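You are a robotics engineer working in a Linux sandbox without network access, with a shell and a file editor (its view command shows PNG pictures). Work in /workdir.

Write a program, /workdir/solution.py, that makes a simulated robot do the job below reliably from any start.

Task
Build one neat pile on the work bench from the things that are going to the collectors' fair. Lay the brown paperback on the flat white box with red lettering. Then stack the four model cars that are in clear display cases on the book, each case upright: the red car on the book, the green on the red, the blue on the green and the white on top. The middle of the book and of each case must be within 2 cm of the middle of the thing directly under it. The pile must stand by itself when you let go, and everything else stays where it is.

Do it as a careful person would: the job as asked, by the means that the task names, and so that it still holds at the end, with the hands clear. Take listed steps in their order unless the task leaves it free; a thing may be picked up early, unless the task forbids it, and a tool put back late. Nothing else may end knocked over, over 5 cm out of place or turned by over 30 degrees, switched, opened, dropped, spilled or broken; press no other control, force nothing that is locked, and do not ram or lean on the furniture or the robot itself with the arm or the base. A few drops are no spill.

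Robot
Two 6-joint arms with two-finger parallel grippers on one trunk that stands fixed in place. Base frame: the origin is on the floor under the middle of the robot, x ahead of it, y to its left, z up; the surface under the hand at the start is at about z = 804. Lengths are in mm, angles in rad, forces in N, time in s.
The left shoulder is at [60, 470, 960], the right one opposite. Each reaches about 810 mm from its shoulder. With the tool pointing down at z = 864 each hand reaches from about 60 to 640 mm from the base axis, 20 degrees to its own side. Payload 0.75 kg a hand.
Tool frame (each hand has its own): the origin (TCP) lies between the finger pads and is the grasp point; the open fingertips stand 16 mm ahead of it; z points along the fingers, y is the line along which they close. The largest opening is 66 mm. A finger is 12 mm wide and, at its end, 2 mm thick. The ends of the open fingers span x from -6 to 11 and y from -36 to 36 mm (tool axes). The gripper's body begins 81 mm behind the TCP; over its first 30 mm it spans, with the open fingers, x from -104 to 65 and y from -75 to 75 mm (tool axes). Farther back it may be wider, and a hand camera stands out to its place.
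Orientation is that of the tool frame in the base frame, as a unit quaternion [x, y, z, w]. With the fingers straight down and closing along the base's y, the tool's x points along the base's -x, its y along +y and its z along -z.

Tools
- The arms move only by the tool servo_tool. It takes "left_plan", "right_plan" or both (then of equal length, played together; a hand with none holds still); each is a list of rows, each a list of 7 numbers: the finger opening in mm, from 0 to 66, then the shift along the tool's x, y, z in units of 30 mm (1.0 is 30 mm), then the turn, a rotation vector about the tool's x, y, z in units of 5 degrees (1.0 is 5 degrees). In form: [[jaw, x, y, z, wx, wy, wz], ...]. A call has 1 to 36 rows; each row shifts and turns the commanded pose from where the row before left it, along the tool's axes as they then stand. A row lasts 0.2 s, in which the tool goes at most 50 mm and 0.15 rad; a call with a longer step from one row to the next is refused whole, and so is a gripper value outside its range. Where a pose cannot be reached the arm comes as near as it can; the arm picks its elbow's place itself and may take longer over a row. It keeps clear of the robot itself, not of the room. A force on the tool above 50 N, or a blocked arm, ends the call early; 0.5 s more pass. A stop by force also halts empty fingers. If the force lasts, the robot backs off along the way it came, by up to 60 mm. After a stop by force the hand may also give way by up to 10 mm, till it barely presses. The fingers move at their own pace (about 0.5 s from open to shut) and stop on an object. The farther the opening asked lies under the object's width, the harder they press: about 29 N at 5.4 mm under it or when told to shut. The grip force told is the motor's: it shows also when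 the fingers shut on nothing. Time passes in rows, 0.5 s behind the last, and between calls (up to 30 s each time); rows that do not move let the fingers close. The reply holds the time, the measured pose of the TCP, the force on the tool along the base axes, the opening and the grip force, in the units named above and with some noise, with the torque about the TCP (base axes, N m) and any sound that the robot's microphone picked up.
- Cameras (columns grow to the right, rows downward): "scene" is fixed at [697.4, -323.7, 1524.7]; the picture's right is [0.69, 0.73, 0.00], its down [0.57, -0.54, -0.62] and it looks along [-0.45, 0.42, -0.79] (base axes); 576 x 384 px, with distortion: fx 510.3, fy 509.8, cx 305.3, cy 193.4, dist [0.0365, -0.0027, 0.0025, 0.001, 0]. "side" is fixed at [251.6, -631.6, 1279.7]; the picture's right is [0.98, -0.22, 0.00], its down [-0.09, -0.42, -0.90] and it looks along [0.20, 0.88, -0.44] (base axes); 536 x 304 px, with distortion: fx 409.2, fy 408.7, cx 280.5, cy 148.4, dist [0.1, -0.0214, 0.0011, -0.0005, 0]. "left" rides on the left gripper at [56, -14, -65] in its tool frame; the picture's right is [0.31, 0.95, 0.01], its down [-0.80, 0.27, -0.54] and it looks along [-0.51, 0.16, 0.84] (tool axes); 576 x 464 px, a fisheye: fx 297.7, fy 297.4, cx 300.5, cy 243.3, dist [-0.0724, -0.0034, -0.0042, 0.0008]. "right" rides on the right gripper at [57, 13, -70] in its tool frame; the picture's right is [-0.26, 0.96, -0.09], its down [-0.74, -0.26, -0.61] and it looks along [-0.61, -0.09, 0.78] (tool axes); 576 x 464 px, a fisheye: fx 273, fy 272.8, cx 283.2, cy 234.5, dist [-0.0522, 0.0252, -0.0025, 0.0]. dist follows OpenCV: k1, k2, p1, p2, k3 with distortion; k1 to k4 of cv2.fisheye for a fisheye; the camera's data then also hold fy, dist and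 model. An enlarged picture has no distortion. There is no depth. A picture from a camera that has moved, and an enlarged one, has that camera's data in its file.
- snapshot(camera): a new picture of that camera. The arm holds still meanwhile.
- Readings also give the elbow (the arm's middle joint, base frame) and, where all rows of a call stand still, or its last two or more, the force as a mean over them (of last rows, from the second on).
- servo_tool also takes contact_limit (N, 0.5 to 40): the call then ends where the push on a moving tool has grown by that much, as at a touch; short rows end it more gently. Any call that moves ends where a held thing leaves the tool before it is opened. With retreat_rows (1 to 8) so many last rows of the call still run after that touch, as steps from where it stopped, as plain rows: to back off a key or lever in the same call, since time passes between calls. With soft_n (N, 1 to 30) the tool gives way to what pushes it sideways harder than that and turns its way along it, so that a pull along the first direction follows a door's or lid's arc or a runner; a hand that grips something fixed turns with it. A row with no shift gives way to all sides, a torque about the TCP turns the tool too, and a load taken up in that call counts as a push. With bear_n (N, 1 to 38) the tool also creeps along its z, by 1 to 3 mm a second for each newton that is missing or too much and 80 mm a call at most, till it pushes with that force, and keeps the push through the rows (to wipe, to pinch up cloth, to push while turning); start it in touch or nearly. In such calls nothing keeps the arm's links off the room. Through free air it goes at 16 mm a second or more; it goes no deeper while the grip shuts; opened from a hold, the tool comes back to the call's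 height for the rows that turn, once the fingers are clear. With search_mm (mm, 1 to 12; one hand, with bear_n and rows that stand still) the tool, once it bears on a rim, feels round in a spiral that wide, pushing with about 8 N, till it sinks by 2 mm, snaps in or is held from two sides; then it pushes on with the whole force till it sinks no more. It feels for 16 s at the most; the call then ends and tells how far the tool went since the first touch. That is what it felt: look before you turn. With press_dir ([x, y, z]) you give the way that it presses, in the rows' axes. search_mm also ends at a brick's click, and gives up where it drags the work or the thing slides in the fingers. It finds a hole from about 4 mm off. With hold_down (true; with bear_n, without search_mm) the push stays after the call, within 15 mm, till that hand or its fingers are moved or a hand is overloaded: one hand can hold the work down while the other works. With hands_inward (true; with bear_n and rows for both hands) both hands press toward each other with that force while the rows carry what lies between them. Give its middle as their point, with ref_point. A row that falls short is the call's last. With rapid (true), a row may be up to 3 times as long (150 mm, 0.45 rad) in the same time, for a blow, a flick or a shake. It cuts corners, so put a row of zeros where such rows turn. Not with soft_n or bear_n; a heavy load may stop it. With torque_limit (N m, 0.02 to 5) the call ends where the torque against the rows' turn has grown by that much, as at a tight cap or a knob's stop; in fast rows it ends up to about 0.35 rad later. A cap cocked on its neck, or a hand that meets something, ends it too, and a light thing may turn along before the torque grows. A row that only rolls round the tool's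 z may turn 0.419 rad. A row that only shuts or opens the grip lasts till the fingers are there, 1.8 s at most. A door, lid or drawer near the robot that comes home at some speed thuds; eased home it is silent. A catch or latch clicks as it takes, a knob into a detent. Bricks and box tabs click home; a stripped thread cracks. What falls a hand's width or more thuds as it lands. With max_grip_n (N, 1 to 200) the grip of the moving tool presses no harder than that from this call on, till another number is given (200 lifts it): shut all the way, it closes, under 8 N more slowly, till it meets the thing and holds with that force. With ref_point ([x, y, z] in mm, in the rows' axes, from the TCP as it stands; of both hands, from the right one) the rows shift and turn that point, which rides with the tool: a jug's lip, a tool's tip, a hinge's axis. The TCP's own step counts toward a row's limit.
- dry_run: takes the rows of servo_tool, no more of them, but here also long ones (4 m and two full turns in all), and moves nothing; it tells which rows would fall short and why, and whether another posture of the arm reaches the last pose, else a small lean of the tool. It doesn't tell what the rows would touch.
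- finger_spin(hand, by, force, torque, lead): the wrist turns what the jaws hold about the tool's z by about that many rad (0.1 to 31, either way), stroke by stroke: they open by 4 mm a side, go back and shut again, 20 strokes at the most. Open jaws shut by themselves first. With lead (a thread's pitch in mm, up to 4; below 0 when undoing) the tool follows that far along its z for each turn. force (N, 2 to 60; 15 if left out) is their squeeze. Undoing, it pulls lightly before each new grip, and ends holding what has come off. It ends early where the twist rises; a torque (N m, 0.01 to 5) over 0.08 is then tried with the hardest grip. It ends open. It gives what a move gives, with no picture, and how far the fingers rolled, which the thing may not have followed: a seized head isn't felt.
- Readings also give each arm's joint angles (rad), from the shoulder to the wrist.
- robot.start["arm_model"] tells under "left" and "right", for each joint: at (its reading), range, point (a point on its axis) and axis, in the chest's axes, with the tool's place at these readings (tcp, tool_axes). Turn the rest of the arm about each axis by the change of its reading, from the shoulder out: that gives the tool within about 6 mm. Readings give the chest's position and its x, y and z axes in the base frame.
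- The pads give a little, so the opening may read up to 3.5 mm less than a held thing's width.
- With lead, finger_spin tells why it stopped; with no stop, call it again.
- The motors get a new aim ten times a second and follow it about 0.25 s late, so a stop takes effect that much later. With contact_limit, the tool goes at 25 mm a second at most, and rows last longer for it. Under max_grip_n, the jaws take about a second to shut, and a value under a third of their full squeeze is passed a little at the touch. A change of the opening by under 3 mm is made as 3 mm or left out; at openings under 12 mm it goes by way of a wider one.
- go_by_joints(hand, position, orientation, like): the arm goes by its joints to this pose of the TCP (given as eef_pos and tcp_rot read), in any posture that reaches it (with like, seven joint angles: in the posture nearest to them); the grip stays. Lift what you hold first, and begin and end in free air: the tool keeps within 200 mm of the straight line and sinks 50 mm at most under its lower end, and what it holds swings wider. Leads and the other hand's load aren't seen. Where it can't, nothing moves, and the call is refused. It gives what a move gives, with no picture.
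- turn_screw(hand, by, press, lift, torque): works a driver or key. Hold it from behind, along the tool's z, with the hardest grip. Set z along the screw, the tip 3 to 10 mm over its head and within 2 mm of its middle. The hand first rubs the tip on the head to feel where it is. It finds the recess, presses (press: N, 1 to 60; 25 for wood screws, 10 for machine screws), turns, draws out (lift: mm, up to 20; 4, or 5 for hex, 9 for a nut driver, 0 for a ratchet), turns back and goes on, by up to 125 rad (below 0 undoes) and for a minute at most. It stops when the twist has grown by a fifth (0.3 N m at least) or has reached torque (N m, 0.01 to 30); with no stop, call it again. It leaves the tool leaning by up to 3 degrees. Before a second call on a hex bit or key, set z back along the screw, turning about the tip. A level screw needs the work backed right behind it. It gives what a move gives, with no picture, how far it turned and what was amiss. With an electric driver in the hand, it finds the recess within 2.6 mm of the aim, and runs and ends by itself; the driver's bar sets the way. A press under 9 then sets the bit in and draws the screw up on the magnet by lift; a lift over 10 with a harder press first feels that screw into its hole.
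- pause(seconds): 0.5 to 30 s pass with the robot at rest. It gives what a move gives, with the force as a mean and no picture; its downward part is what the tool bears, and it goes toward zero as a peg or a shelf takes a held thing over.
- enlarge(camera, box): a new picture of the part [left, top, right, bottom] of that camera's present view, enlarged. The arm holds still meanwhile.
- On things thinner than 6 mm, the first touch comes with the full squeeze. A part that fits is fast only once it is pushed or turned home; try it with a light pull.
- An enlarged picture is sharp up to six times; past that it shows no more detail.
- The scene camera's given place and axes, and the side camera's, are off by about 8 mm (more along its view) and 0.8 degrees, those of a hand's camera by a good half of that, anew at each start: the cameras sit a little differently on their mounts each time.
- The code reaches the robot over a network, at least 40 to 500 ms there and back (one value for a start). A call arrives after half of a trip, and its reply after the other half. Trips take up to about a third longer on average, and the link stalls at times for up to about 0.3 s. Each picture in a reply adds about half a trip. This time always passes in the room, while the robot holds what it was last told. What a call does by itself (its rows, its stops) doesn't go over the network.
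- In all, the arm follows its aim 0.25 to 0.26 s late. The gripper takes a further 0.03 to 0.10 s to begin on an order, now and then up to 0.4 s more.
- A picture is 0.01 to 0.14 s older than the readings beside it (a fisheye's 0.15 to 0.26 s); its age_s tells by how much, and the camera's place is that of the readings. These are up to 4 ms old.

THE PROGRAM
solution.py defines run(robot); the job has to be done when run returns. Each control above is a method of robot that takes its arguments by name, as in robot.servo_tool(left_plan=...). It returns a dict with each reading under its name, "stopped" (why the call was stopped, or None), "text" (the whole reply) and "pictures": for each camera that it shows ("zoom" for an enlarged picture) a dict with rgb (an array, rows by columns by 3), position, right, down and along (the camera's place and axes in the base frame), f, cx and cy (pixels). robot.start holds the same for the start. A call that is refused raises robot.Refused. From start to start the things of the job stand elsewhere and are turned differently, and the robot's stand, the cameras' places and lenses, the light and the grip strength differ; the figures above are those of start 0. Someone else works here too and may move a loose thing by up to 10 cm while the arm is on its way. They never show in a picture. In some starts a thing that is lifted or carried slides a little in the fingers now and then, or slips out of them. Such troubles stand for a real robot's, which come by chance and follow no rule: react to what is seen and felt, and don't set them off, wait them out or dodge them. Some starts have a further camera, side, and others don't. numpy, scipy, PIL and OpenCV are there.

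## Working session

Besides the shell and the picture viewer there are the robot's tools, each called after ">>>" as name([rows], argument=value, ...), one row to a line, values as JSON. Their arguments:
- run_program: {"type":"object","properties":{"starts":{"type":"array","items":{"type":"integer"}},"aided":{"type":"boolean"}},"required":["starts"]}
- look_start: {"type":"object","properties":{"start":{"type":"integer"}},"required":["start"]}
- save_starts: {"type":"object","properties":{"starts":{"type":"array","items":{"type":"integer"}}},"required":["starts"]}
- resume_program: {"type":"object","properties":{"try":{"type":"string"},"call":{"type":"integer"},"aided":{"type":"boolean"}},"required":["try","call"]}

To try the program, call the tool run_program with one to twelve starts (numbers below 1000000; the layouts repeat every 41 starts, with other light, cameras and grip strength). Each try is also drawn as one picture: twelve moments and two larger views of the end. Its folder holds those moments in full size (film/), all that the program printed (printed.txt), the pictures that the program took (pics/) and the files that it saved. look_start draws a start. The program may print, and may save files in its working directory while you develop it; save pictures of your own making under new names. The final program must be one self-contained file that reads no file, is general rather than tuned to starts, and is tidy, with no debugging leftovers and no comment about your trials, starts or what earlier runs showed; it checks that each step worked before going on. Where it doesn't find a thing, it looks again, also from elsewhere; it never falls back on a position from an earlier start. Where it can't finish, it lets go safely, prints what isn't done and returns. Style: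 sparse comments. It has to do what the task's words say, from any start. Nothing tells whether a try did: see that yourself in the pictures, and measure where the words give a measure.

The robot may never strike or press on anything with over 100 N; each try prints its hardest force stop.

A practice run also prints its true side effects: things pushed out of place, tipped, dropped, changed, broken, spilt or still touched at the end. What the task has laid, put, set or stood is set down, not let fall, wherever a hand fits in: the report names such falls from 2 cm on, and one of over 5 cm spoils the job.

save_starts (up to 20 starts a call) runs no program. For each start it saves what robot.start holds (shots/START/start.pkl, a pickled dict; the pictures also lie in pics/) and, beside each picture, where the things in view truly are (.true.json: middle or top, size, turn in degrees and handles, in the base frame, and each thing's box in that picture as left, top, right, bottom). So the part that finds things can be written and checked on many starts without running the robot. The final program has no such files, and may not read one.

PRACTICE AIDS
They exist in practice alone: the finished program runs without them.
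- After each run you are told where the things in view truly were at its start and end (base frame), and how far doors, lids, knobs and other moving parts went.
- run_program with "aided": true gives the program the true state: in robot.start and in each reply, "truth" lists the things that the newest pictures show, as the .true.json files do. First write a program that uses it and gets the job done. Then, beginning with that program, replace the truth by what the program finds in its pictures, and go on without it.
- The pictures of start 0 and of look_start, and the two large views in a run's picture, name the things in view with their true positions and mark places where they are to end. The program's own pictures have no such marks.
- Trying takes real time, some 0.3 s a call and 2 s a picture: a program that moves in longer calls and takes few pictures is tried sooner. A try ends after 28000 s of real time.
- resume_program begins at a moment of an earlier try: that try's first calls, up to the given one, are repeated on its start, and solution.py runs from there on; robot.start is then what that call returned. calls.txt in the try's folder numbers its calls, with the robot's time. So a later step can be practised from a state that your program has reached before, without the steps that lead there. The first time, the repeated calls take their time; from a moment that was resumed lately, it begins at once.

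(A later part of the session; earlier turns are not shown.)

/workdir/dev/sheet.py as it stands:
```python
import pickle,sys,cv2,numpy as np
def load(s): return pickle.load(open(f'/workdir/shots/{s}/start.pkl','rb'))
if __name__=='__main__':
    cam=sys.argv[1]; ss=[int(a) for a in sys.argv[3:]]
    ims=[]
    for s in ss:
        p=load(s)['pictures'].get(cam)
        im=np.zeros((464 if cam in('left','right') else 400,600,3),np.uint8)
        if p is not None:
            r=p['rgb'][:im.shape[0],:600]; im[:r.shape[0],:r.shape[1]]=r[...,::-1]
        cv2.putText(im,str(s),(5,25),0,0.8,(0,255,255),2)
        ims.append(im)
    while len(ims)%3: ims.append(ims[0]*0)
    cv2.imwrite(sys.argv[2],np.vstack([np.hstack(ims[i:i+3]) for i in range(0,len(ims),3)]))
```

View /workdir/view/a.png

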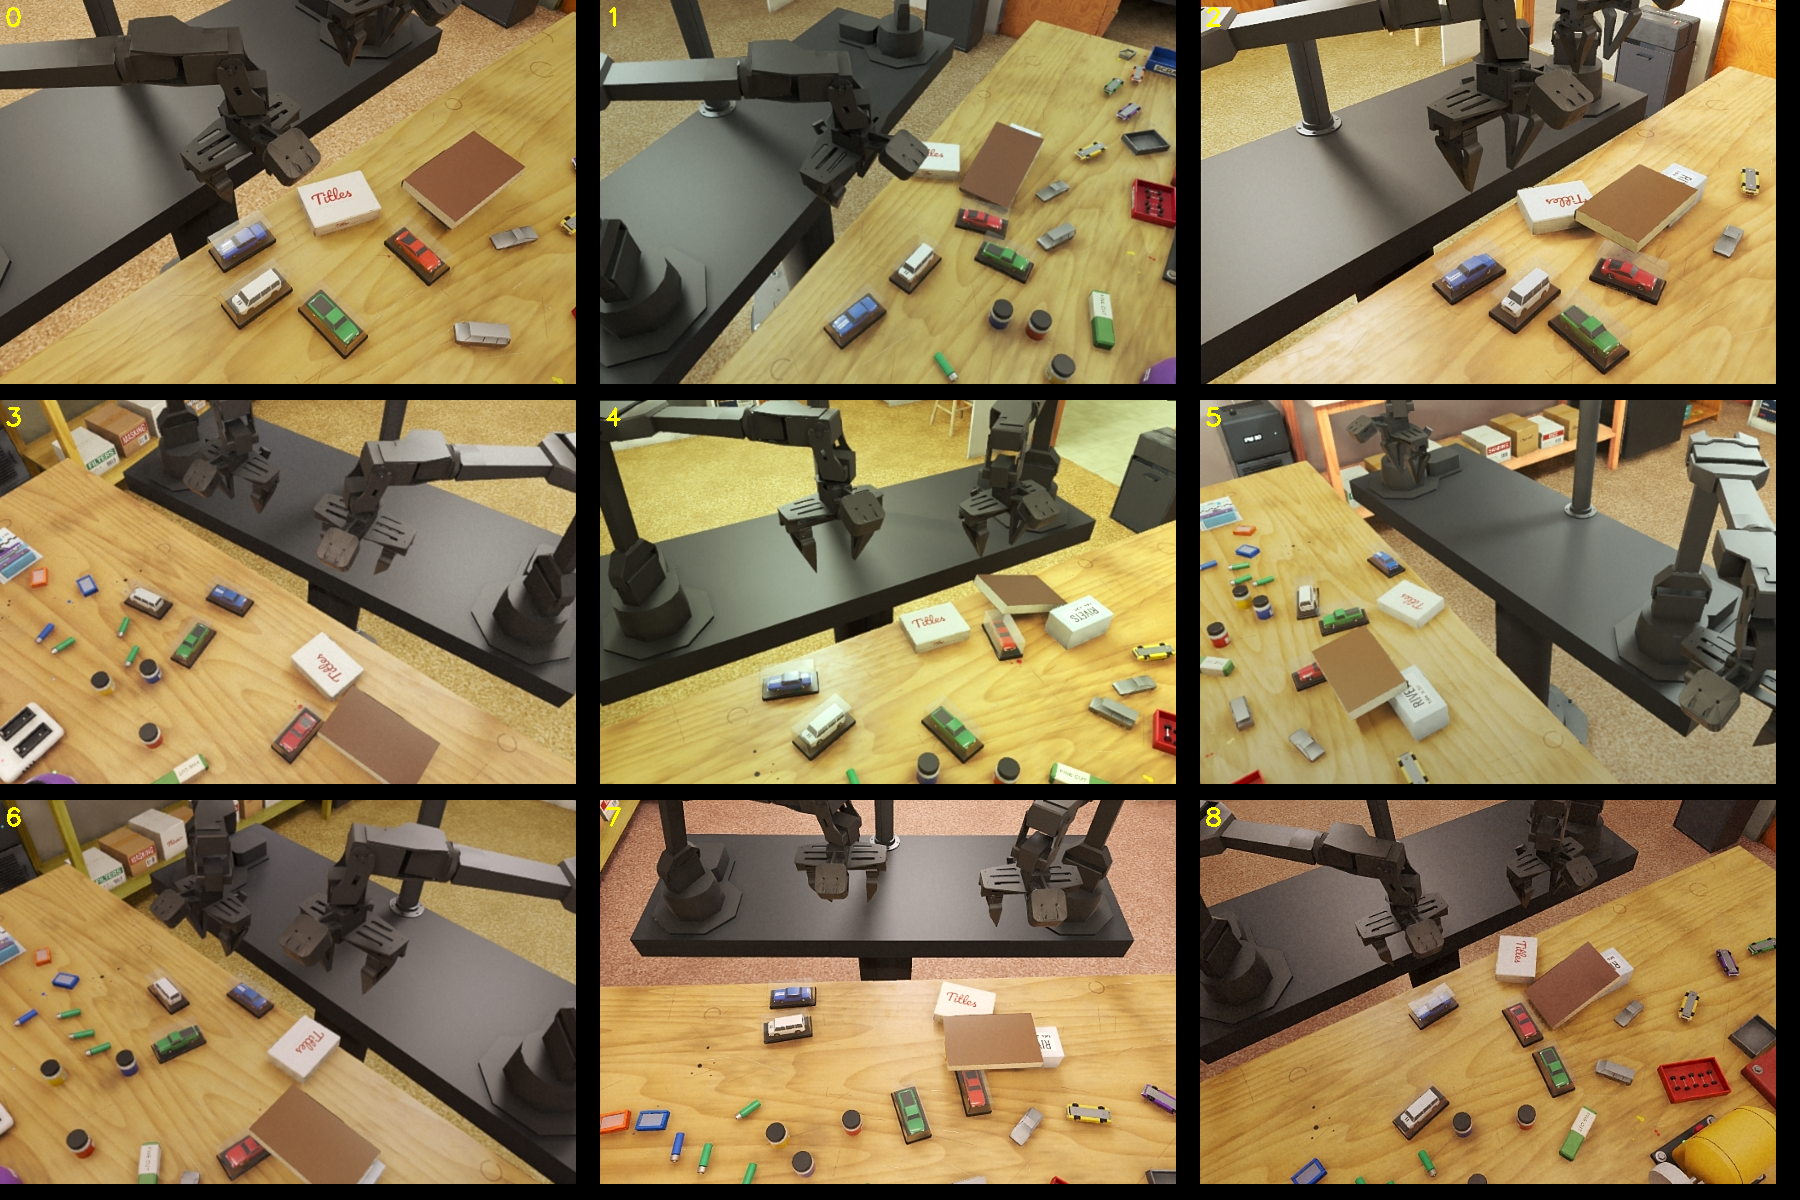

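View /workdir/view/b.png

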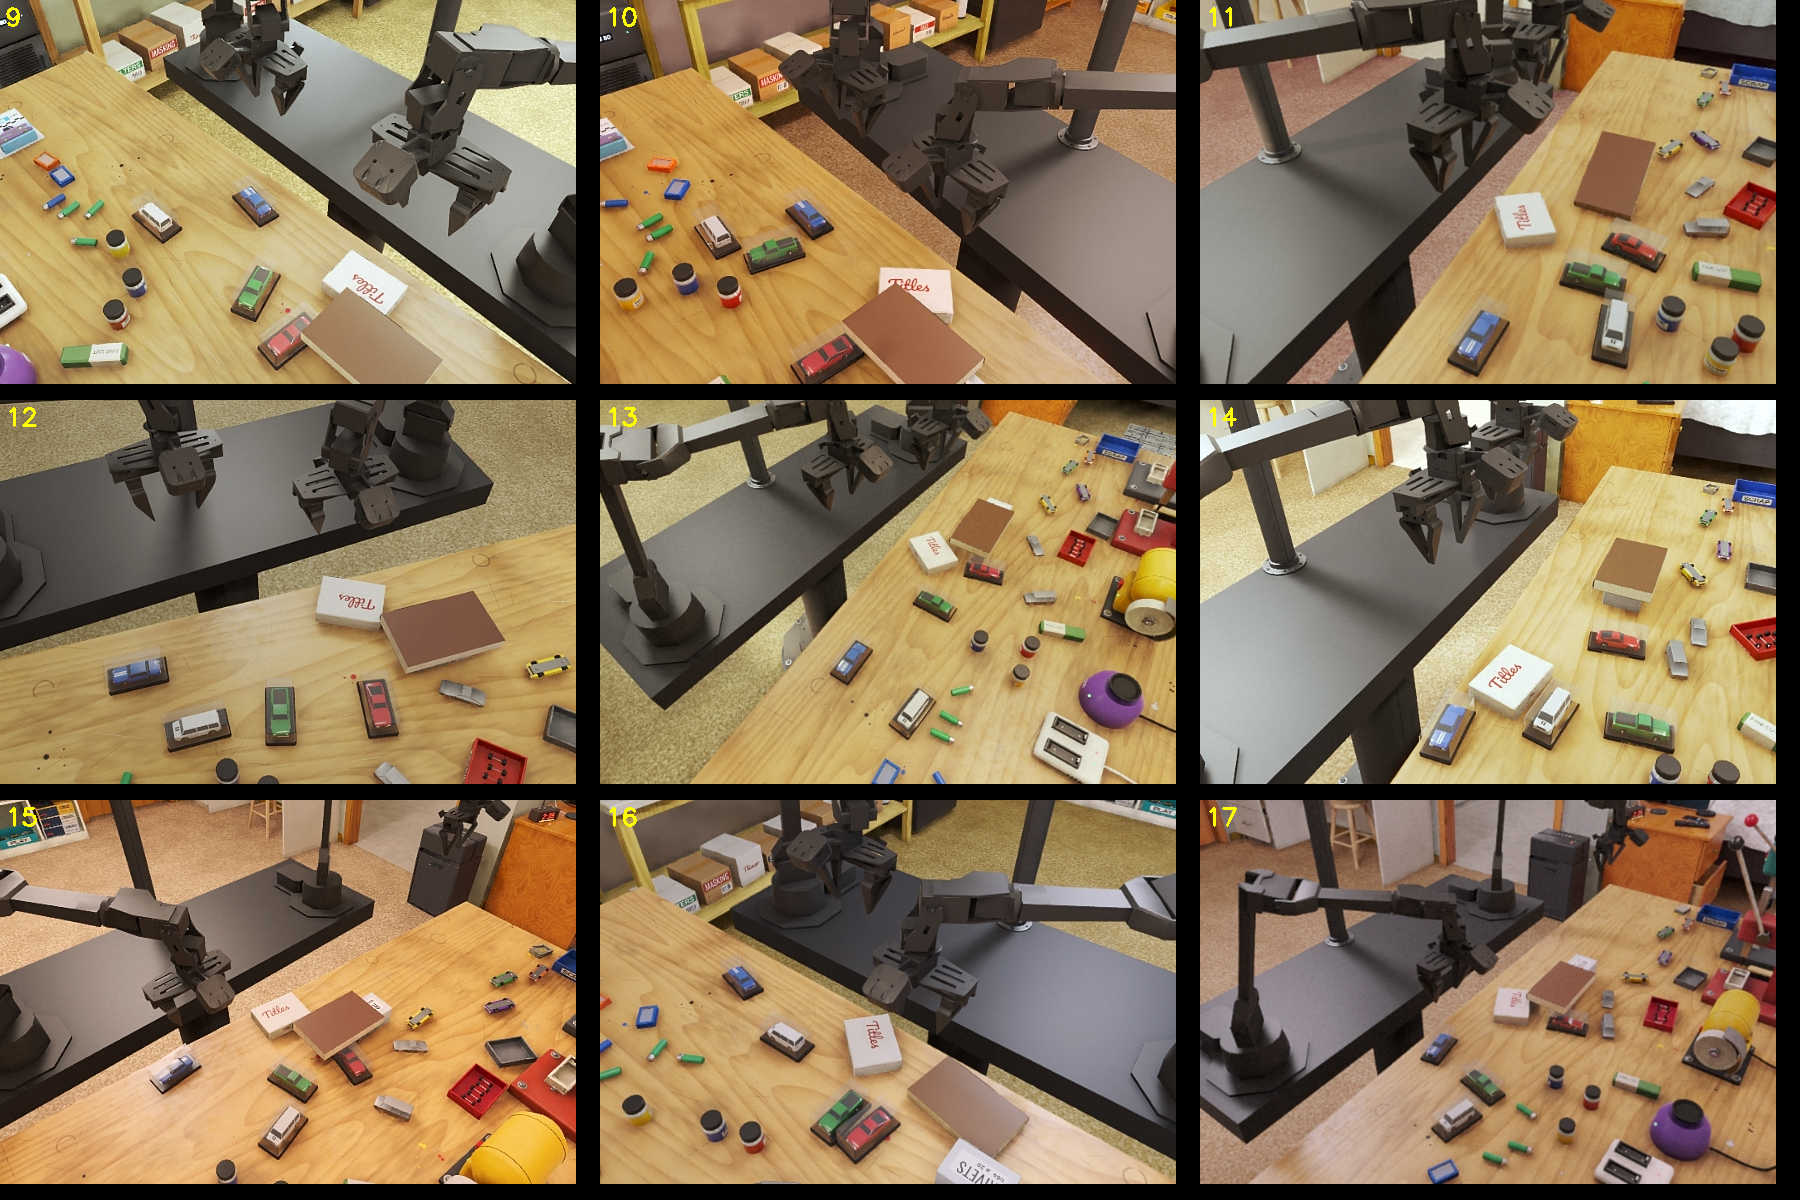

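>>> save_starts(starts=[30,31,32,33,34,35,36,37,38,39,40,41,42,43,45,49,57,82,98,139])

```text
shots/30: start.pkl, pics/000_scene.true.json, pics/000_right.true.json, pics/000_left.true.json, pics/000_side.true.json
shots/31: start.pkl, pics/000_scene.true.json, pics/000_right.true.json, pics/000_left.true.json, pics/000_side.true.json
shots/32: start.pkl, pics/000_scene.true.json, pics/000_right.true.json, pics/000_left.true.json, pics/000_side.true.json
shots/33: start.pkl, pics/000_scene.true.json, pics/000_right.true.json, pics/000_left.true.json, pics/000_side.true.json
shots/34: start.pkl, pics/000_scene.true.json, pics/000_right.true.json, pics/000_left.true.json, pics/000_side.true.json
shots/35: start.pkl, pics/000_scene.true.json, pics/000_right.true.json, pics/000_left.true.json, pics/000_side.true.json
shots/36: start.pkl, pics/000_scene.true.json, pics/000_right.true.json, pics/000_left.true.json, pics/000_side.true.json
shots/37: start.pkl, pics/000_scene.true.json, pics/000_right.true.json, pics/000_left.true.json, pics/000_side.true.json
shots/38: start.pkl, pics/000_scene.true.json, pics/000_right.true.json, pics/000_left.true.json, pics/000_side.true.json
shots/39: start.pkl, pics/000_scene.true.json, pics/000_right.true.json, pics/000_left.true.json, pics/000_side.true.json
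shots/40: start.pkl, pics/000_scene.true.json, pics/000_right.true.json, pics/000_left.true.json, pics/000_side.true.json
shots/41: start.pkl, pics/000_scene.true.json, pics/000_right.true.json, pics/000_left.true.json, pics/000_side.true.json
shots/42: start.pkl, pics/000_scene.true.json, pics/000_right.true.json, pics/000_left.true.json, pics/000_side.true.json
shots/43: start.pkl, pics/000_scene.true.json, pics/000_right.true.json, pics/000_left.true.json, pics/000_side.true.json
shots/45: start.pkl, pics/000_scene.true.json, pics/000_right.true.json, pics/000_left.true.json, pics/000_side.true.json
shots/49: start.pkl, pics/000_scene.true.json, pics/000_right.true.json, pics/000_left.true.json, pics/000_side.true.json
shots/57: start.pkl, pics/000_scene.true.json, pics/000_right.true.json, pics/000_left.true.json, pics/000_side.true.json
shots/82: start.pkl, pics/000_scene.true.json, pics/000_right.true.json, pics/000_left.true.json, pics/000_side.true.json
shots/98: start.pkl, pics/000_scene.true.json, pics/000_right.true.json, pics/000_left.true.json, pics/000_side.true.json
shots/139: start.pkl, pics/000_scene.true.json, pics/000_right.true.json, pics/000_left.true.json, pics/000_side.true.json
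```

```bash
cd /workdir; python3 dev/sheet.py scene view/a.png 18 19 20 21 22 23 24 25 26 27 28 29; python3 dev/sheet.py scene view/b.png 30 31 32 33 34 35 36 37 38 39 40 57
cat > dev/truth.py <<'E'
import json,glob
def things(s):
    T={}
    for f in glob.glob(f'/workdir/shots/{s}/pics/*.true.json'):
        for t in json.load(open(f))['things']:
            T[(t['name'],tuple(t['centre']))]=t
    return [t for k,t in sorted(T.items())]
E
python3 - <<'E'
import sys; sys.path.insert(0,'dev')
from truth import *
import pickle
for s in list(range(20,44))+[45,49,57,82,98,139]:
    T=things(s)
    d=pickle.load(open(f'shots/{s}/start.pkl','rb'))
    o=f"{s} {'S' if 'side' in d['pictures'] else '-'} "
    for t in T:
        c=[int(v) for v in t['centre']]
        if t['name']=='paperback': o+=f"| book{c} y{t['yaw']:.0f} t{t['tilt']} {t['size'] if t['size']!=[22,112,178] else ''}"
        if t['name']=='document box': o+=f"| box{c} y{t['yaw']:.0f} {t['size'] if t['size']!=[120,90,30] else ''}"
        if t['name']=='parts box': o+=f"| riv{c[:2]} y{t['yaw']:.0f}"
        if t['name']=='cased model car': o+=f" {c[0]},{c[1]},{t['yaw']:.0f} {t['size'] if t['size']!=[102,50,47] else ''}{t['tilt'] or ''}"
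    print(o)
E
```

```text
20 S  292,-134,-86  432,12,19  524,168,-5  528,-213,-92 | box[302, 189, 824] y-157 | book[441, 279, 871] y-89 t90 | riv[441, 278] y-89
21 S  335,-282,-112  409,101,-19  490,-265,-75  577,-117,-18 | box[404, -15, 814] y0 | book[483, 206, 861] y-93 t90 
22 S  309,0,-99  448,-68,-71  491,44,13  502,149,11 | box[333, 129, 814] y-4 | book[415, 275, 864] y-88 t90 | riv[415, 274] y-88
23 S  300,-189,-109  394,-270,-85  424,150,4  484,-46,-2 | box[331, -18, 814] y121 | book[438, 288, 864] y-93 t90 | riv[438, 287] y-93
24 S  321,-314,-107  418,-217,-81  508,116,0  515,-157,-9 | box[355, 96, 823] y177 | book[473, 224, 865] y-90 t90 | riv[473, 223] y-94
25 S  353,-265,-85  455,-307,-92  503,-142,-6  506,48,-9 | box[340, -37, 821] y135 | book[426, 275, 865] y-88 t90 | riv[426, 274] y-88
26 S  285,-202,-102  382,-252,-86  465,88,19  466,-105,16 | box[326, -33, 806] y-124 | book[437, 288, 854] y-89 t90 | riv[438, 287] y-89
27 S  312,-184,-91  419,-245,-85  526,-33,3  552,136,14 | box[372, 199, 825] y-104 | book[496, 238, 869] y85 t91 
28 S  336,-59,-77  373,-173,-80  455,-1,-17  529,68,1 | box[317, 196, 814] y84 | book[456, 155, 860] y90 t92 | riv[421, 262] y-90
29 S  285,-363,-92  400,-223,-83  443,-56,13  499,-140,-2 | box[320, 40, 822] y109 | book[455, 237, 869] y-94 t90 | riv[455, 236] y-94
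30 S  310,-257,-94  426,-99,-82  532,105,-2  565,28,12 | box[322, 12, 820] y61 | book[471, 246, 870] y-94 t90 
31 S  348,-32,-69  455,7,7  476,147,6  557,-113,-97 | box[320, 139, 808] y75 | book[446, 299, 854] y-88 t90 | riv[446, 298] y-88
32 S  301,-67,-75  513,144,-14  544,0,3  558,-190,-94 | box[354, 99, 811] y35 | book[443, 187, 856] y93 t92 | riv[437, 276] y-86
33 S  349,-167,-86  514,-139,-86  532,175,-15  541,28,7 | box[357, 21, 819] y-92 | book[548, 307, 862] y-97 t90 
34 S  400,-264,-74  521,-219,-101  573,-76,-6  604,48,26 | box[410, -58, 813] y105 | book[477, 257, 863] y-83 t90 | riv[477, 256] y-83
35 S  294,-268,-95  363,-244,-94  468,-206,1  517,18,3 | box[381, -39, 814] y81 | book[487, 213, 859] y-95 t90 
36 S  388,-161,-90  456,-214,-90  462,-36,-10  564,62,23 | box[342, 76, 809] y-84 | book[450, 282, 853] y-83 t90 | riv[450, 281] y-83
37 S  369,-297,-93  418,104,-11  490,-239,-95  549,-91,16 | box[311, -21, 817] y97 | book[451, 256, 867] y-92 t90 | riv[451, 255] y-92
38 S  294,-55,-80  417,-228,-108  482,-83,18  502,126,10 | box[281, 162, 822] y-148 | book[426, 215, 865] y92 t90 | riv[406, 301] y-88
39 S  382,-311,-98  425,72,-12  524,-266,-83  550,-30,-10 | box[376, -36, 821] y-174 | book[519, 206, 869] y-94 t90 
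40 S  325,-158,-90  434,189,6  489,16,14  498,-207,-99 | box[298, 90, 823] y121 | book[364, 267, 859] y1 t90 | riv[413, 284] y-89
41 S  304,-85,-97  392,-126,-94  499,-71,-1  509,111,-4 | box[353, 88, 819] y67 | book[480, 252, 867] y-93 t90 | riv[480, 251] y-93
42 S  380,-314,-110  425,-171,-102  494,-9,10  564,-76,-3 | box[332, 105, 814] y22 | book[481, 131, 844] y85 t113 | riv[488, 222] y-95
43 S  291,-47,-94  381,-23,-87  457,114,16  479,-11,-6 | box[280, 167, 808] y-120 | book[397, 215, 851] y71 t90 | riv[401, 325] y-89
45 S  312,-278,-106  392,140,-15  431,-257,-71  530,-67,13 | box[307, 31, 811] y84 | book[318, 249, 833] y-90 t73 | riv[438, 294] y-89
49 S  331,-131,-84  463,-1,-2  524,-257,-77  587,6,-11 | box[312, 100, 818] y-37 | book[455, 112, 843] y88 t110 | riv[459, 234] y-92
57 S  329,-391,-104  394,-193,-89  424,75,16  459,-1,-3 | box[307, -52, 817] y48 | book[319, 150, 813] y167 t90 | riv[432, 239] y-91
82 S  304,-85,-97  392,-126,-94  499,-71,-1  509,111,-4 | box[353, 88, 819] y67 | book[480, 252, 867] y-93 t90 | riv[480, 251] y-93
98 S  329,-391,-104  394,-193,-89  419,76,16  459,-1,-3 | box[307, -52, 817] y48 | book[331, 151, 838] y-13 t90 | riv[432, 239] y-91
139 S  329,-391,-104  394,-193,-89  419,77,16  459,-1,-3 | box[307, -52, 817] y48 | book[334, 153, 840] y-9 t90 | riv[432, 239] y-91
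```

View /workdir/view/a.png

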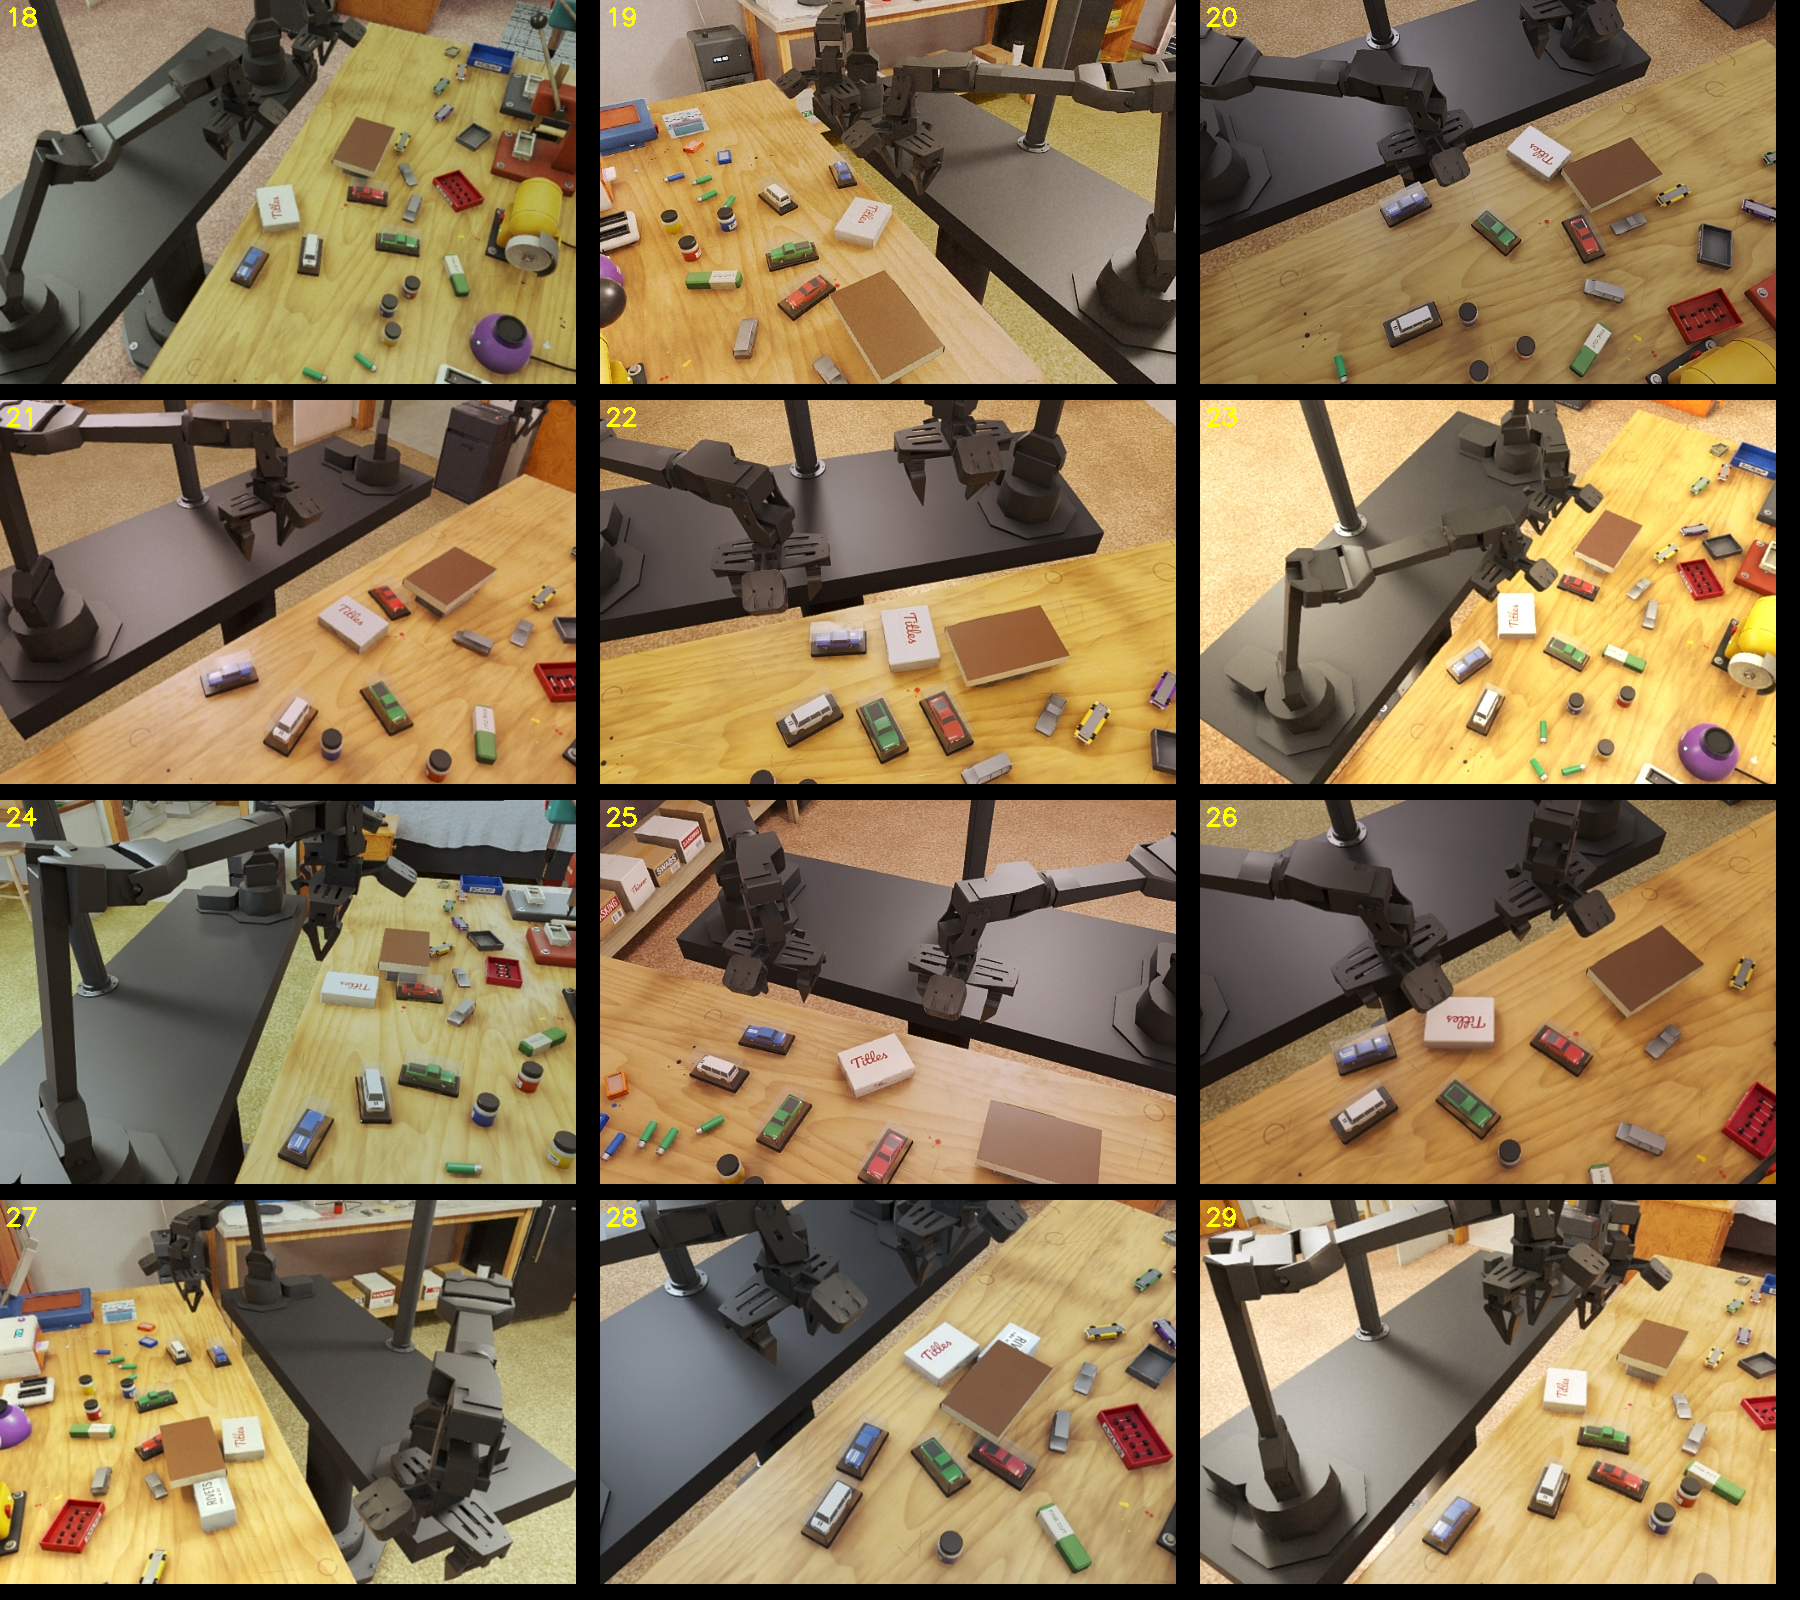

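View /workdir/view/b.png

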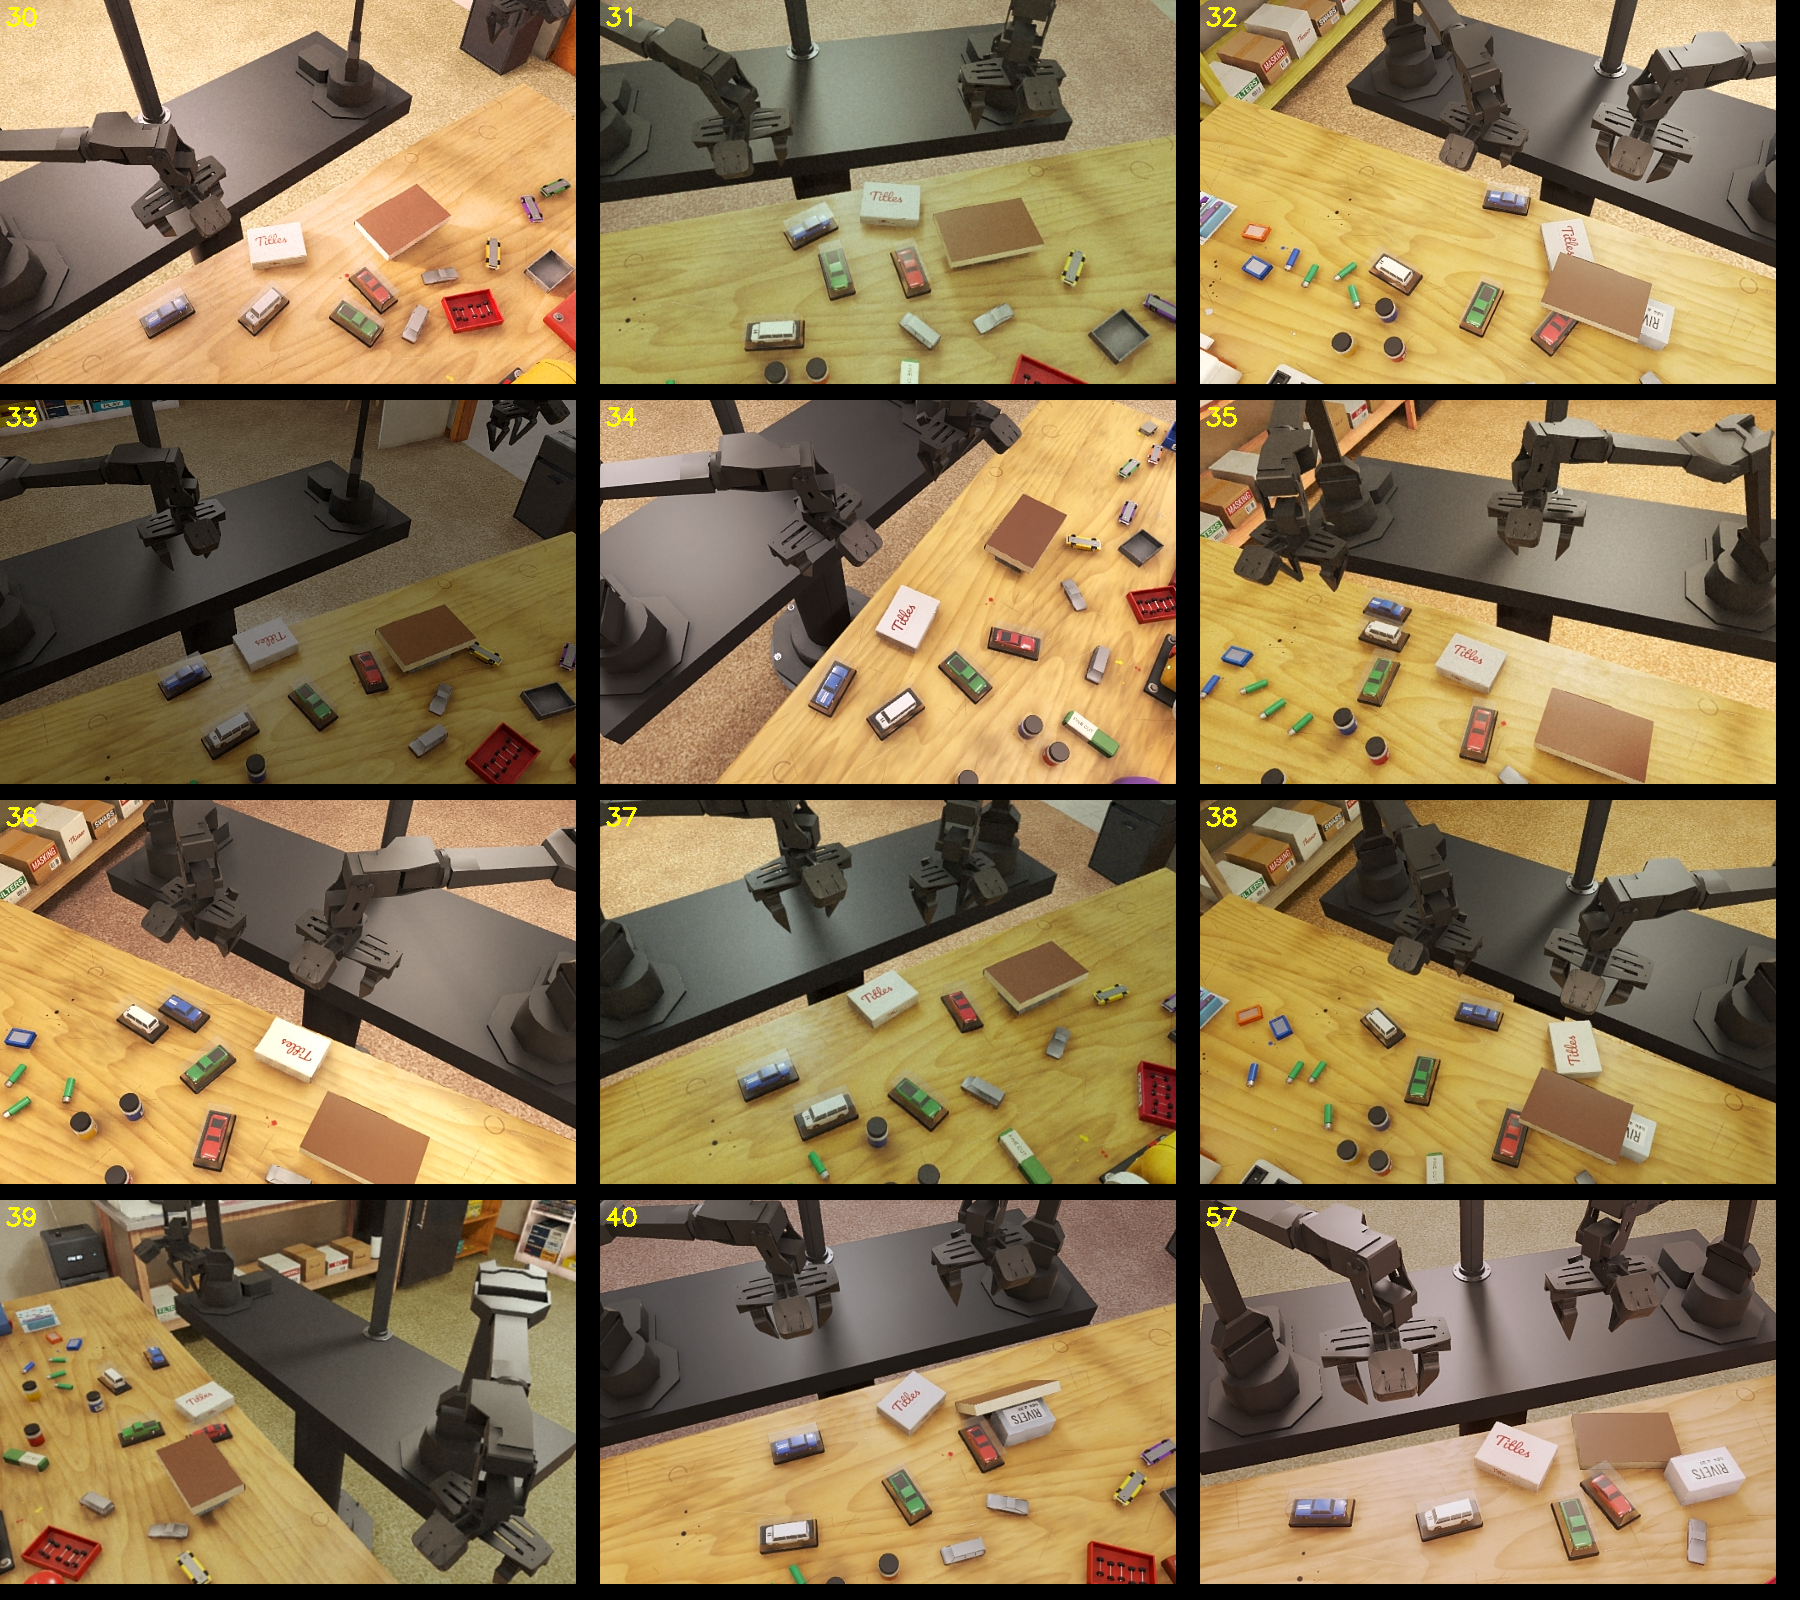

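```bash
cd /workdir; cat > solution.py <<'E'
import numpy as np, pickle, time, os, sys
from scipy.spatial.transform import Rotation as Rot

def pose(r, h):
    return np.array(r[h+'_eef_pos']), Rot.from_quat(r[h+'_tcp_rot']).as_matrix()

def rows(p0,R0,p1,R1,jaw,step=25.,ang=0.12):
    w=Rot.from_matrix(R0.T@R1).as_rotvec()
    n=int(max(1,np.ceil(np.linalg.norm(p1-p0)/step),np.ceil(np.linalg.norm(w)/ang)))
    out=[]
    for i in range(n):
        R=R0@Rot.from_rotvec(w*i/n).as_matrix()
        out.append([jaw,*(R.T@(p1-p0)/n/30),*(w/n/np.radians(5))])
    return out

def run(robot):
    print(os.getcwd(), sys.version, dir(robot))
    log=[robot.start]
    r=robot.start
    print(r.keys()); print(r['truth'])
    def show(tag,r,h='left'):
        print(tag,r['t'],r[h+'_eef_pos'],r[h+'_tcp_rot'],r[h+'_wrist_force'],r['stopped'],list(r.get('pictures',{})), round(time.time()-t0,1))
        log.append(r)
    t0=time.time()
    for i in range(3):
        r=robot.servo_tool(left_plan=[[66,0,0,0,0,0,0]]); show('zero',r)
    print(r['text'])
    pc,Rc=pose(robot.start,'left')
    for d in ([50,0,0],[50,0,0],[0,0,-50],[0,0,50],[0,0,-3],[0,0,-3],[0,0,-3],[3,0,0],[3,0,0],[3,0,0],[0,3,0],[0,3,0],[0,-3,0],[0,-3,0]):
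        p1=pc+np.array(d,float)
        r=robot.servo_tool(left_plan=rows(pc,Rc,p1,Rc,66)); pc=p1; show(f'cmd {pc.round(1)}',r)
    r=robot.pause(seconds=1); show('pause',r); print(r['text'])
    r=robot.snapshot(camera='left'); print(r['text'], r.keys()); log.append(r)
    r=robot.enlarge(camera='scene',box=[190,120,540,380]); print(r['text'], r.keys(), {k:(v.shape if k=='rgb' else v) for k,v in r['pictures']['zoom'].items()}); log.append(r)
    r=robot.enlarge(camera='left',box=[200,150,400,350]); print(r['text'], r.keys(), {k:(v.shape if k=='rgb' else v) for k,v in r['pictures']['zoom'].items()}); log.append(r)
    r=robot.dry_run(left_plan=[[66,-20,0,0,0,0,0]]); print(r['text'], r.keys())
    R=np.array([[-1,0,0],[0,1,0],[0,0,-1.]])
    r=robot.go_by_joints(hand='left',position=[509,111,900],orientation=Rot.from_matrix(R).as_quat().tolist()); show('joints',r); print(r['text'])
    r=robot.servo_tool(left_plan=[[66,0,0,0,0,0,0]]); show('zero',r)
    r=robot.servo_tool(left_plan=[[66,0,0,1,0,0,0]]); show('down30',r)
    r=robot.snapshot(camera='left'); log.append(r)
    pickle.dump(log,open('log.pkl','wb'))
E
```

```text
(no output)
```

>>> run_program(starts=[0], aided=true)

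```text
start 0: the program ran to its end; ended at 24 s after 26 calls; force stops 0; side effects: none; picture: runs/004_start0/film.png
truly, at the start (base frame, mm): paperback middle [480.0, 252.0, 867.0], turned -93.0 degrees; document box middle [353.0, 88.0, 819.0], turned 67.0 degrees; cased model car middle [509.0, 111.0, 827.0], turned -4.0 degrees; cased model car middle [499.0, -71.0, 827.0], turned -1.0 degrees; cased model car middle [304.0, -85.0, 827.0], turned -97.0 degrees; cased model car middle [392.0, -126.0, 827.0], turned -94.0 degrees; parts box middle [480.0, 251.0, 830.0], turned -93.0 degrees; paint jar cap middle [585.0, -170.0, 844.0], turned -108.0 degrees; paint jar middle [585.0, -170.0, 821.0], turned -108.0 degrees; paint jar cap middle [630.0, -235.0, 844.0], turned -63.0 degrees; paint jar middle [630.0, -235.0, 821.0], turned -63.0 degrees; dull fastback body shell middle [597.0, 255.0, 812.0], turned -118.0 degrees; dull van body shell middle [658.0, 73.0, 817.0], turned -137.0 degrees; paint jar cap middle [702.0, -158.0, 844.0], turned -101.0 degrees; flat rechargeable battery middle [632.0, -297.0, 811.0], turned -18.0 degrees; paint jar middle [702.0, -158.0, 821.0], turned -101.0 degrees
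truly, at the end (base frame, mm): paperback middle [480.0, 252.0, 867.0], turned -93.0 degrees; document box middle [353.0, 88.0, 819.0], turned 67.0 degrees; cased model car middle [509.0, 111.0, 827.0], turned -4.0 degrees; cased model car middle [499.0, -71.0, 827.0], turned -1.0 degrees; cased model car middle [304.0, -85.0, 827.0], turned -97.0 degrees; cased model car middle [392.0, -126.0, 827.0], turned -94.0 degrees; parts box middle [480.0, 251.0, 830.0], turned -93.0 degrees; dull van body shell middle [658.0, 73.0, 817.0], turned -137.0 degrees; dull fastback body shell middle [597.0, 255.0, 812.0], turned -118.0 degrees; front wheels middle [649.0, 342.0, 821.0], turned to -0.0 degrees (shut 0.0, open 360.0); wheel axle middle [769.0, 208.0, 812.0], turned -122.0 degrees; paint jar cap middle [585.0, -170.0, 844.0], turned -108.0 degrees; paint jar middle [585.0, -170.0, 821.0], turned -108.0 degrees; rebuilt sedan middle [653.0, 365.0, 815.0], turned -100.0 degrees; wheel axle middle [782.0, 222.0, 812.0], turned -122.0 degrees; polishing compound bar middle [777.0, -20.0, 816.0], turned 17.0 degrees
truly, parts that move: front wheels turns from 0 (shut) to 360 (open) degrees: -0 at the start, -0 to -0 on the way, -0 at the end; rear wheels turns from 0 (shut) to 360 (open) degrees: -0 at the start, -0 to -0 on the way, -0 at the end
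6.8, 1006.7]
right_tcp_rot: [0.0, 1.0, -0.006, -0.004]
right_wrist_force: [2.3, 3.1, 2.3]
right_mean force: [2.38, 3.06, 2.49]
right_wrist_torque: [-0.26, 0.29, 0.02]
right_gripper_width: 66.0
right_finger_force: 0.1
right_joint angles: [0.934, 0.431, 0.0, 1.143, 0.0, 1.583, 0.934]
right_elbow: [167.2, -326.0, 1207.9]
chest position: [-0.1, -0.0, 960.1]
chest axes: [[1.0, 0.0, 0.0], [0.0, 1.0, 0.0], [0.0, 0.0, 1.0]]
taken dict_keys(['stopped', 'text', 'taken', 'truth', 'pictures'])
1.48 times; it has an f, cx and cy of its own dict_keys(['stopped', 'text', '1.48 times; it has an f, cx and cy of its own', 'truth', 'pictures']) {'position': array([ 697.4, -323.7, 1524.7]), 'right': array([0.687 , 0.7266, 0.    ]), 'down': array([ 0.5719, -0.5407, -0.6169]), 'along': array([-0.4482,  0.4238, -0.7871]), 'f': 757.5, 'cx': 200.7, 'cy': 108.9, 'age_s': 0.087, 'rgb': (384, 576, 3)}
2.59 times; it has an f, cx and cy of its own dict_keys(['stopped', 'text', '2.59 times; it has an f, cx and cy of its own', 'truth', 'pictures']) {'position': array([ 359.1,  165.1, 1120.3]), 'right': array([-0.3095,  0.9509,  0.004 ]), 'down': array([0.806 , 0.2601, 0.5317]), 'along': array([ 0.5046,  0.1678, -0.847 ]), 'f': 770.0, 'cx': 289.6, 'cy': 266.6, 'age_s': 0.241, 'rgb': (576, 576, 3)}
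left hand would fall short: row 1 (row 1: the arm is stretched; short by 517.0 mm and 0.0 rad; no clear posture reaches the last pose from here) dict_keys(['stopped', 'text', 'left hand would fall short', 'truth', 'pictures'])
joints 21.7 [504.7, 113.0, 891.0] [0.0, 1.0, 0.01, -0.01] [-26.2, 20.3, -2.9] None [] 23.5
t: 21.7
left_eef_pos: [504.7, 113.0, 891.0]
left_tcp_rot: [0.0, 1.0, 0.01, -0.01]
left_wrist_force: [-26.2, 20.3, -2.9]
left_wrist_torque: [0.25, 0.26, 0.05]
left_gripper_width: 66.0
left_finger_force: 0.1
left_joint angles: [0.677, 0.93, 0.0, 0.642, -0.002, 1.599, 0.675]
left_elbow: [275.0, 297.2, 1091.0]
right_eef_pos: [343.5, -86.8, 1006.7]
right_tcp_rot: [0.0, 1.0, -0.006, -0.004]
right_wrist_force: [2.8, 2.9, 2.7]
right_wrist_torque: [-0.31, 0.29, 0.05]
right_gripper_width: 66.0
right_finger_force: 0.0
right_joint angles: [0.934, 0.431, 0.0, 1.143, 0.0, 1.583, 0.934]
right_elbow: [167.2, -326.0, 1207.9]
chest position: [-0.1, -0.0, 960.1]
chest axes: [[1.0, 0.0, 0.0], [0.0, 1.0, 0.0], [0.0, 0.0, 1.0]]
zero 22.6 [505.1, 112.6, 891.1] [0.0, 1.0, 0.01, -0.01] [-26.1, 20.6, -2.8] None [] 24.6
down30 23.7 [506.4, 112.0, 864.5] [0.0, 1.0, 0.004, -0.004] [7.9, -7.1, 6.7] None [] 25.7
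```

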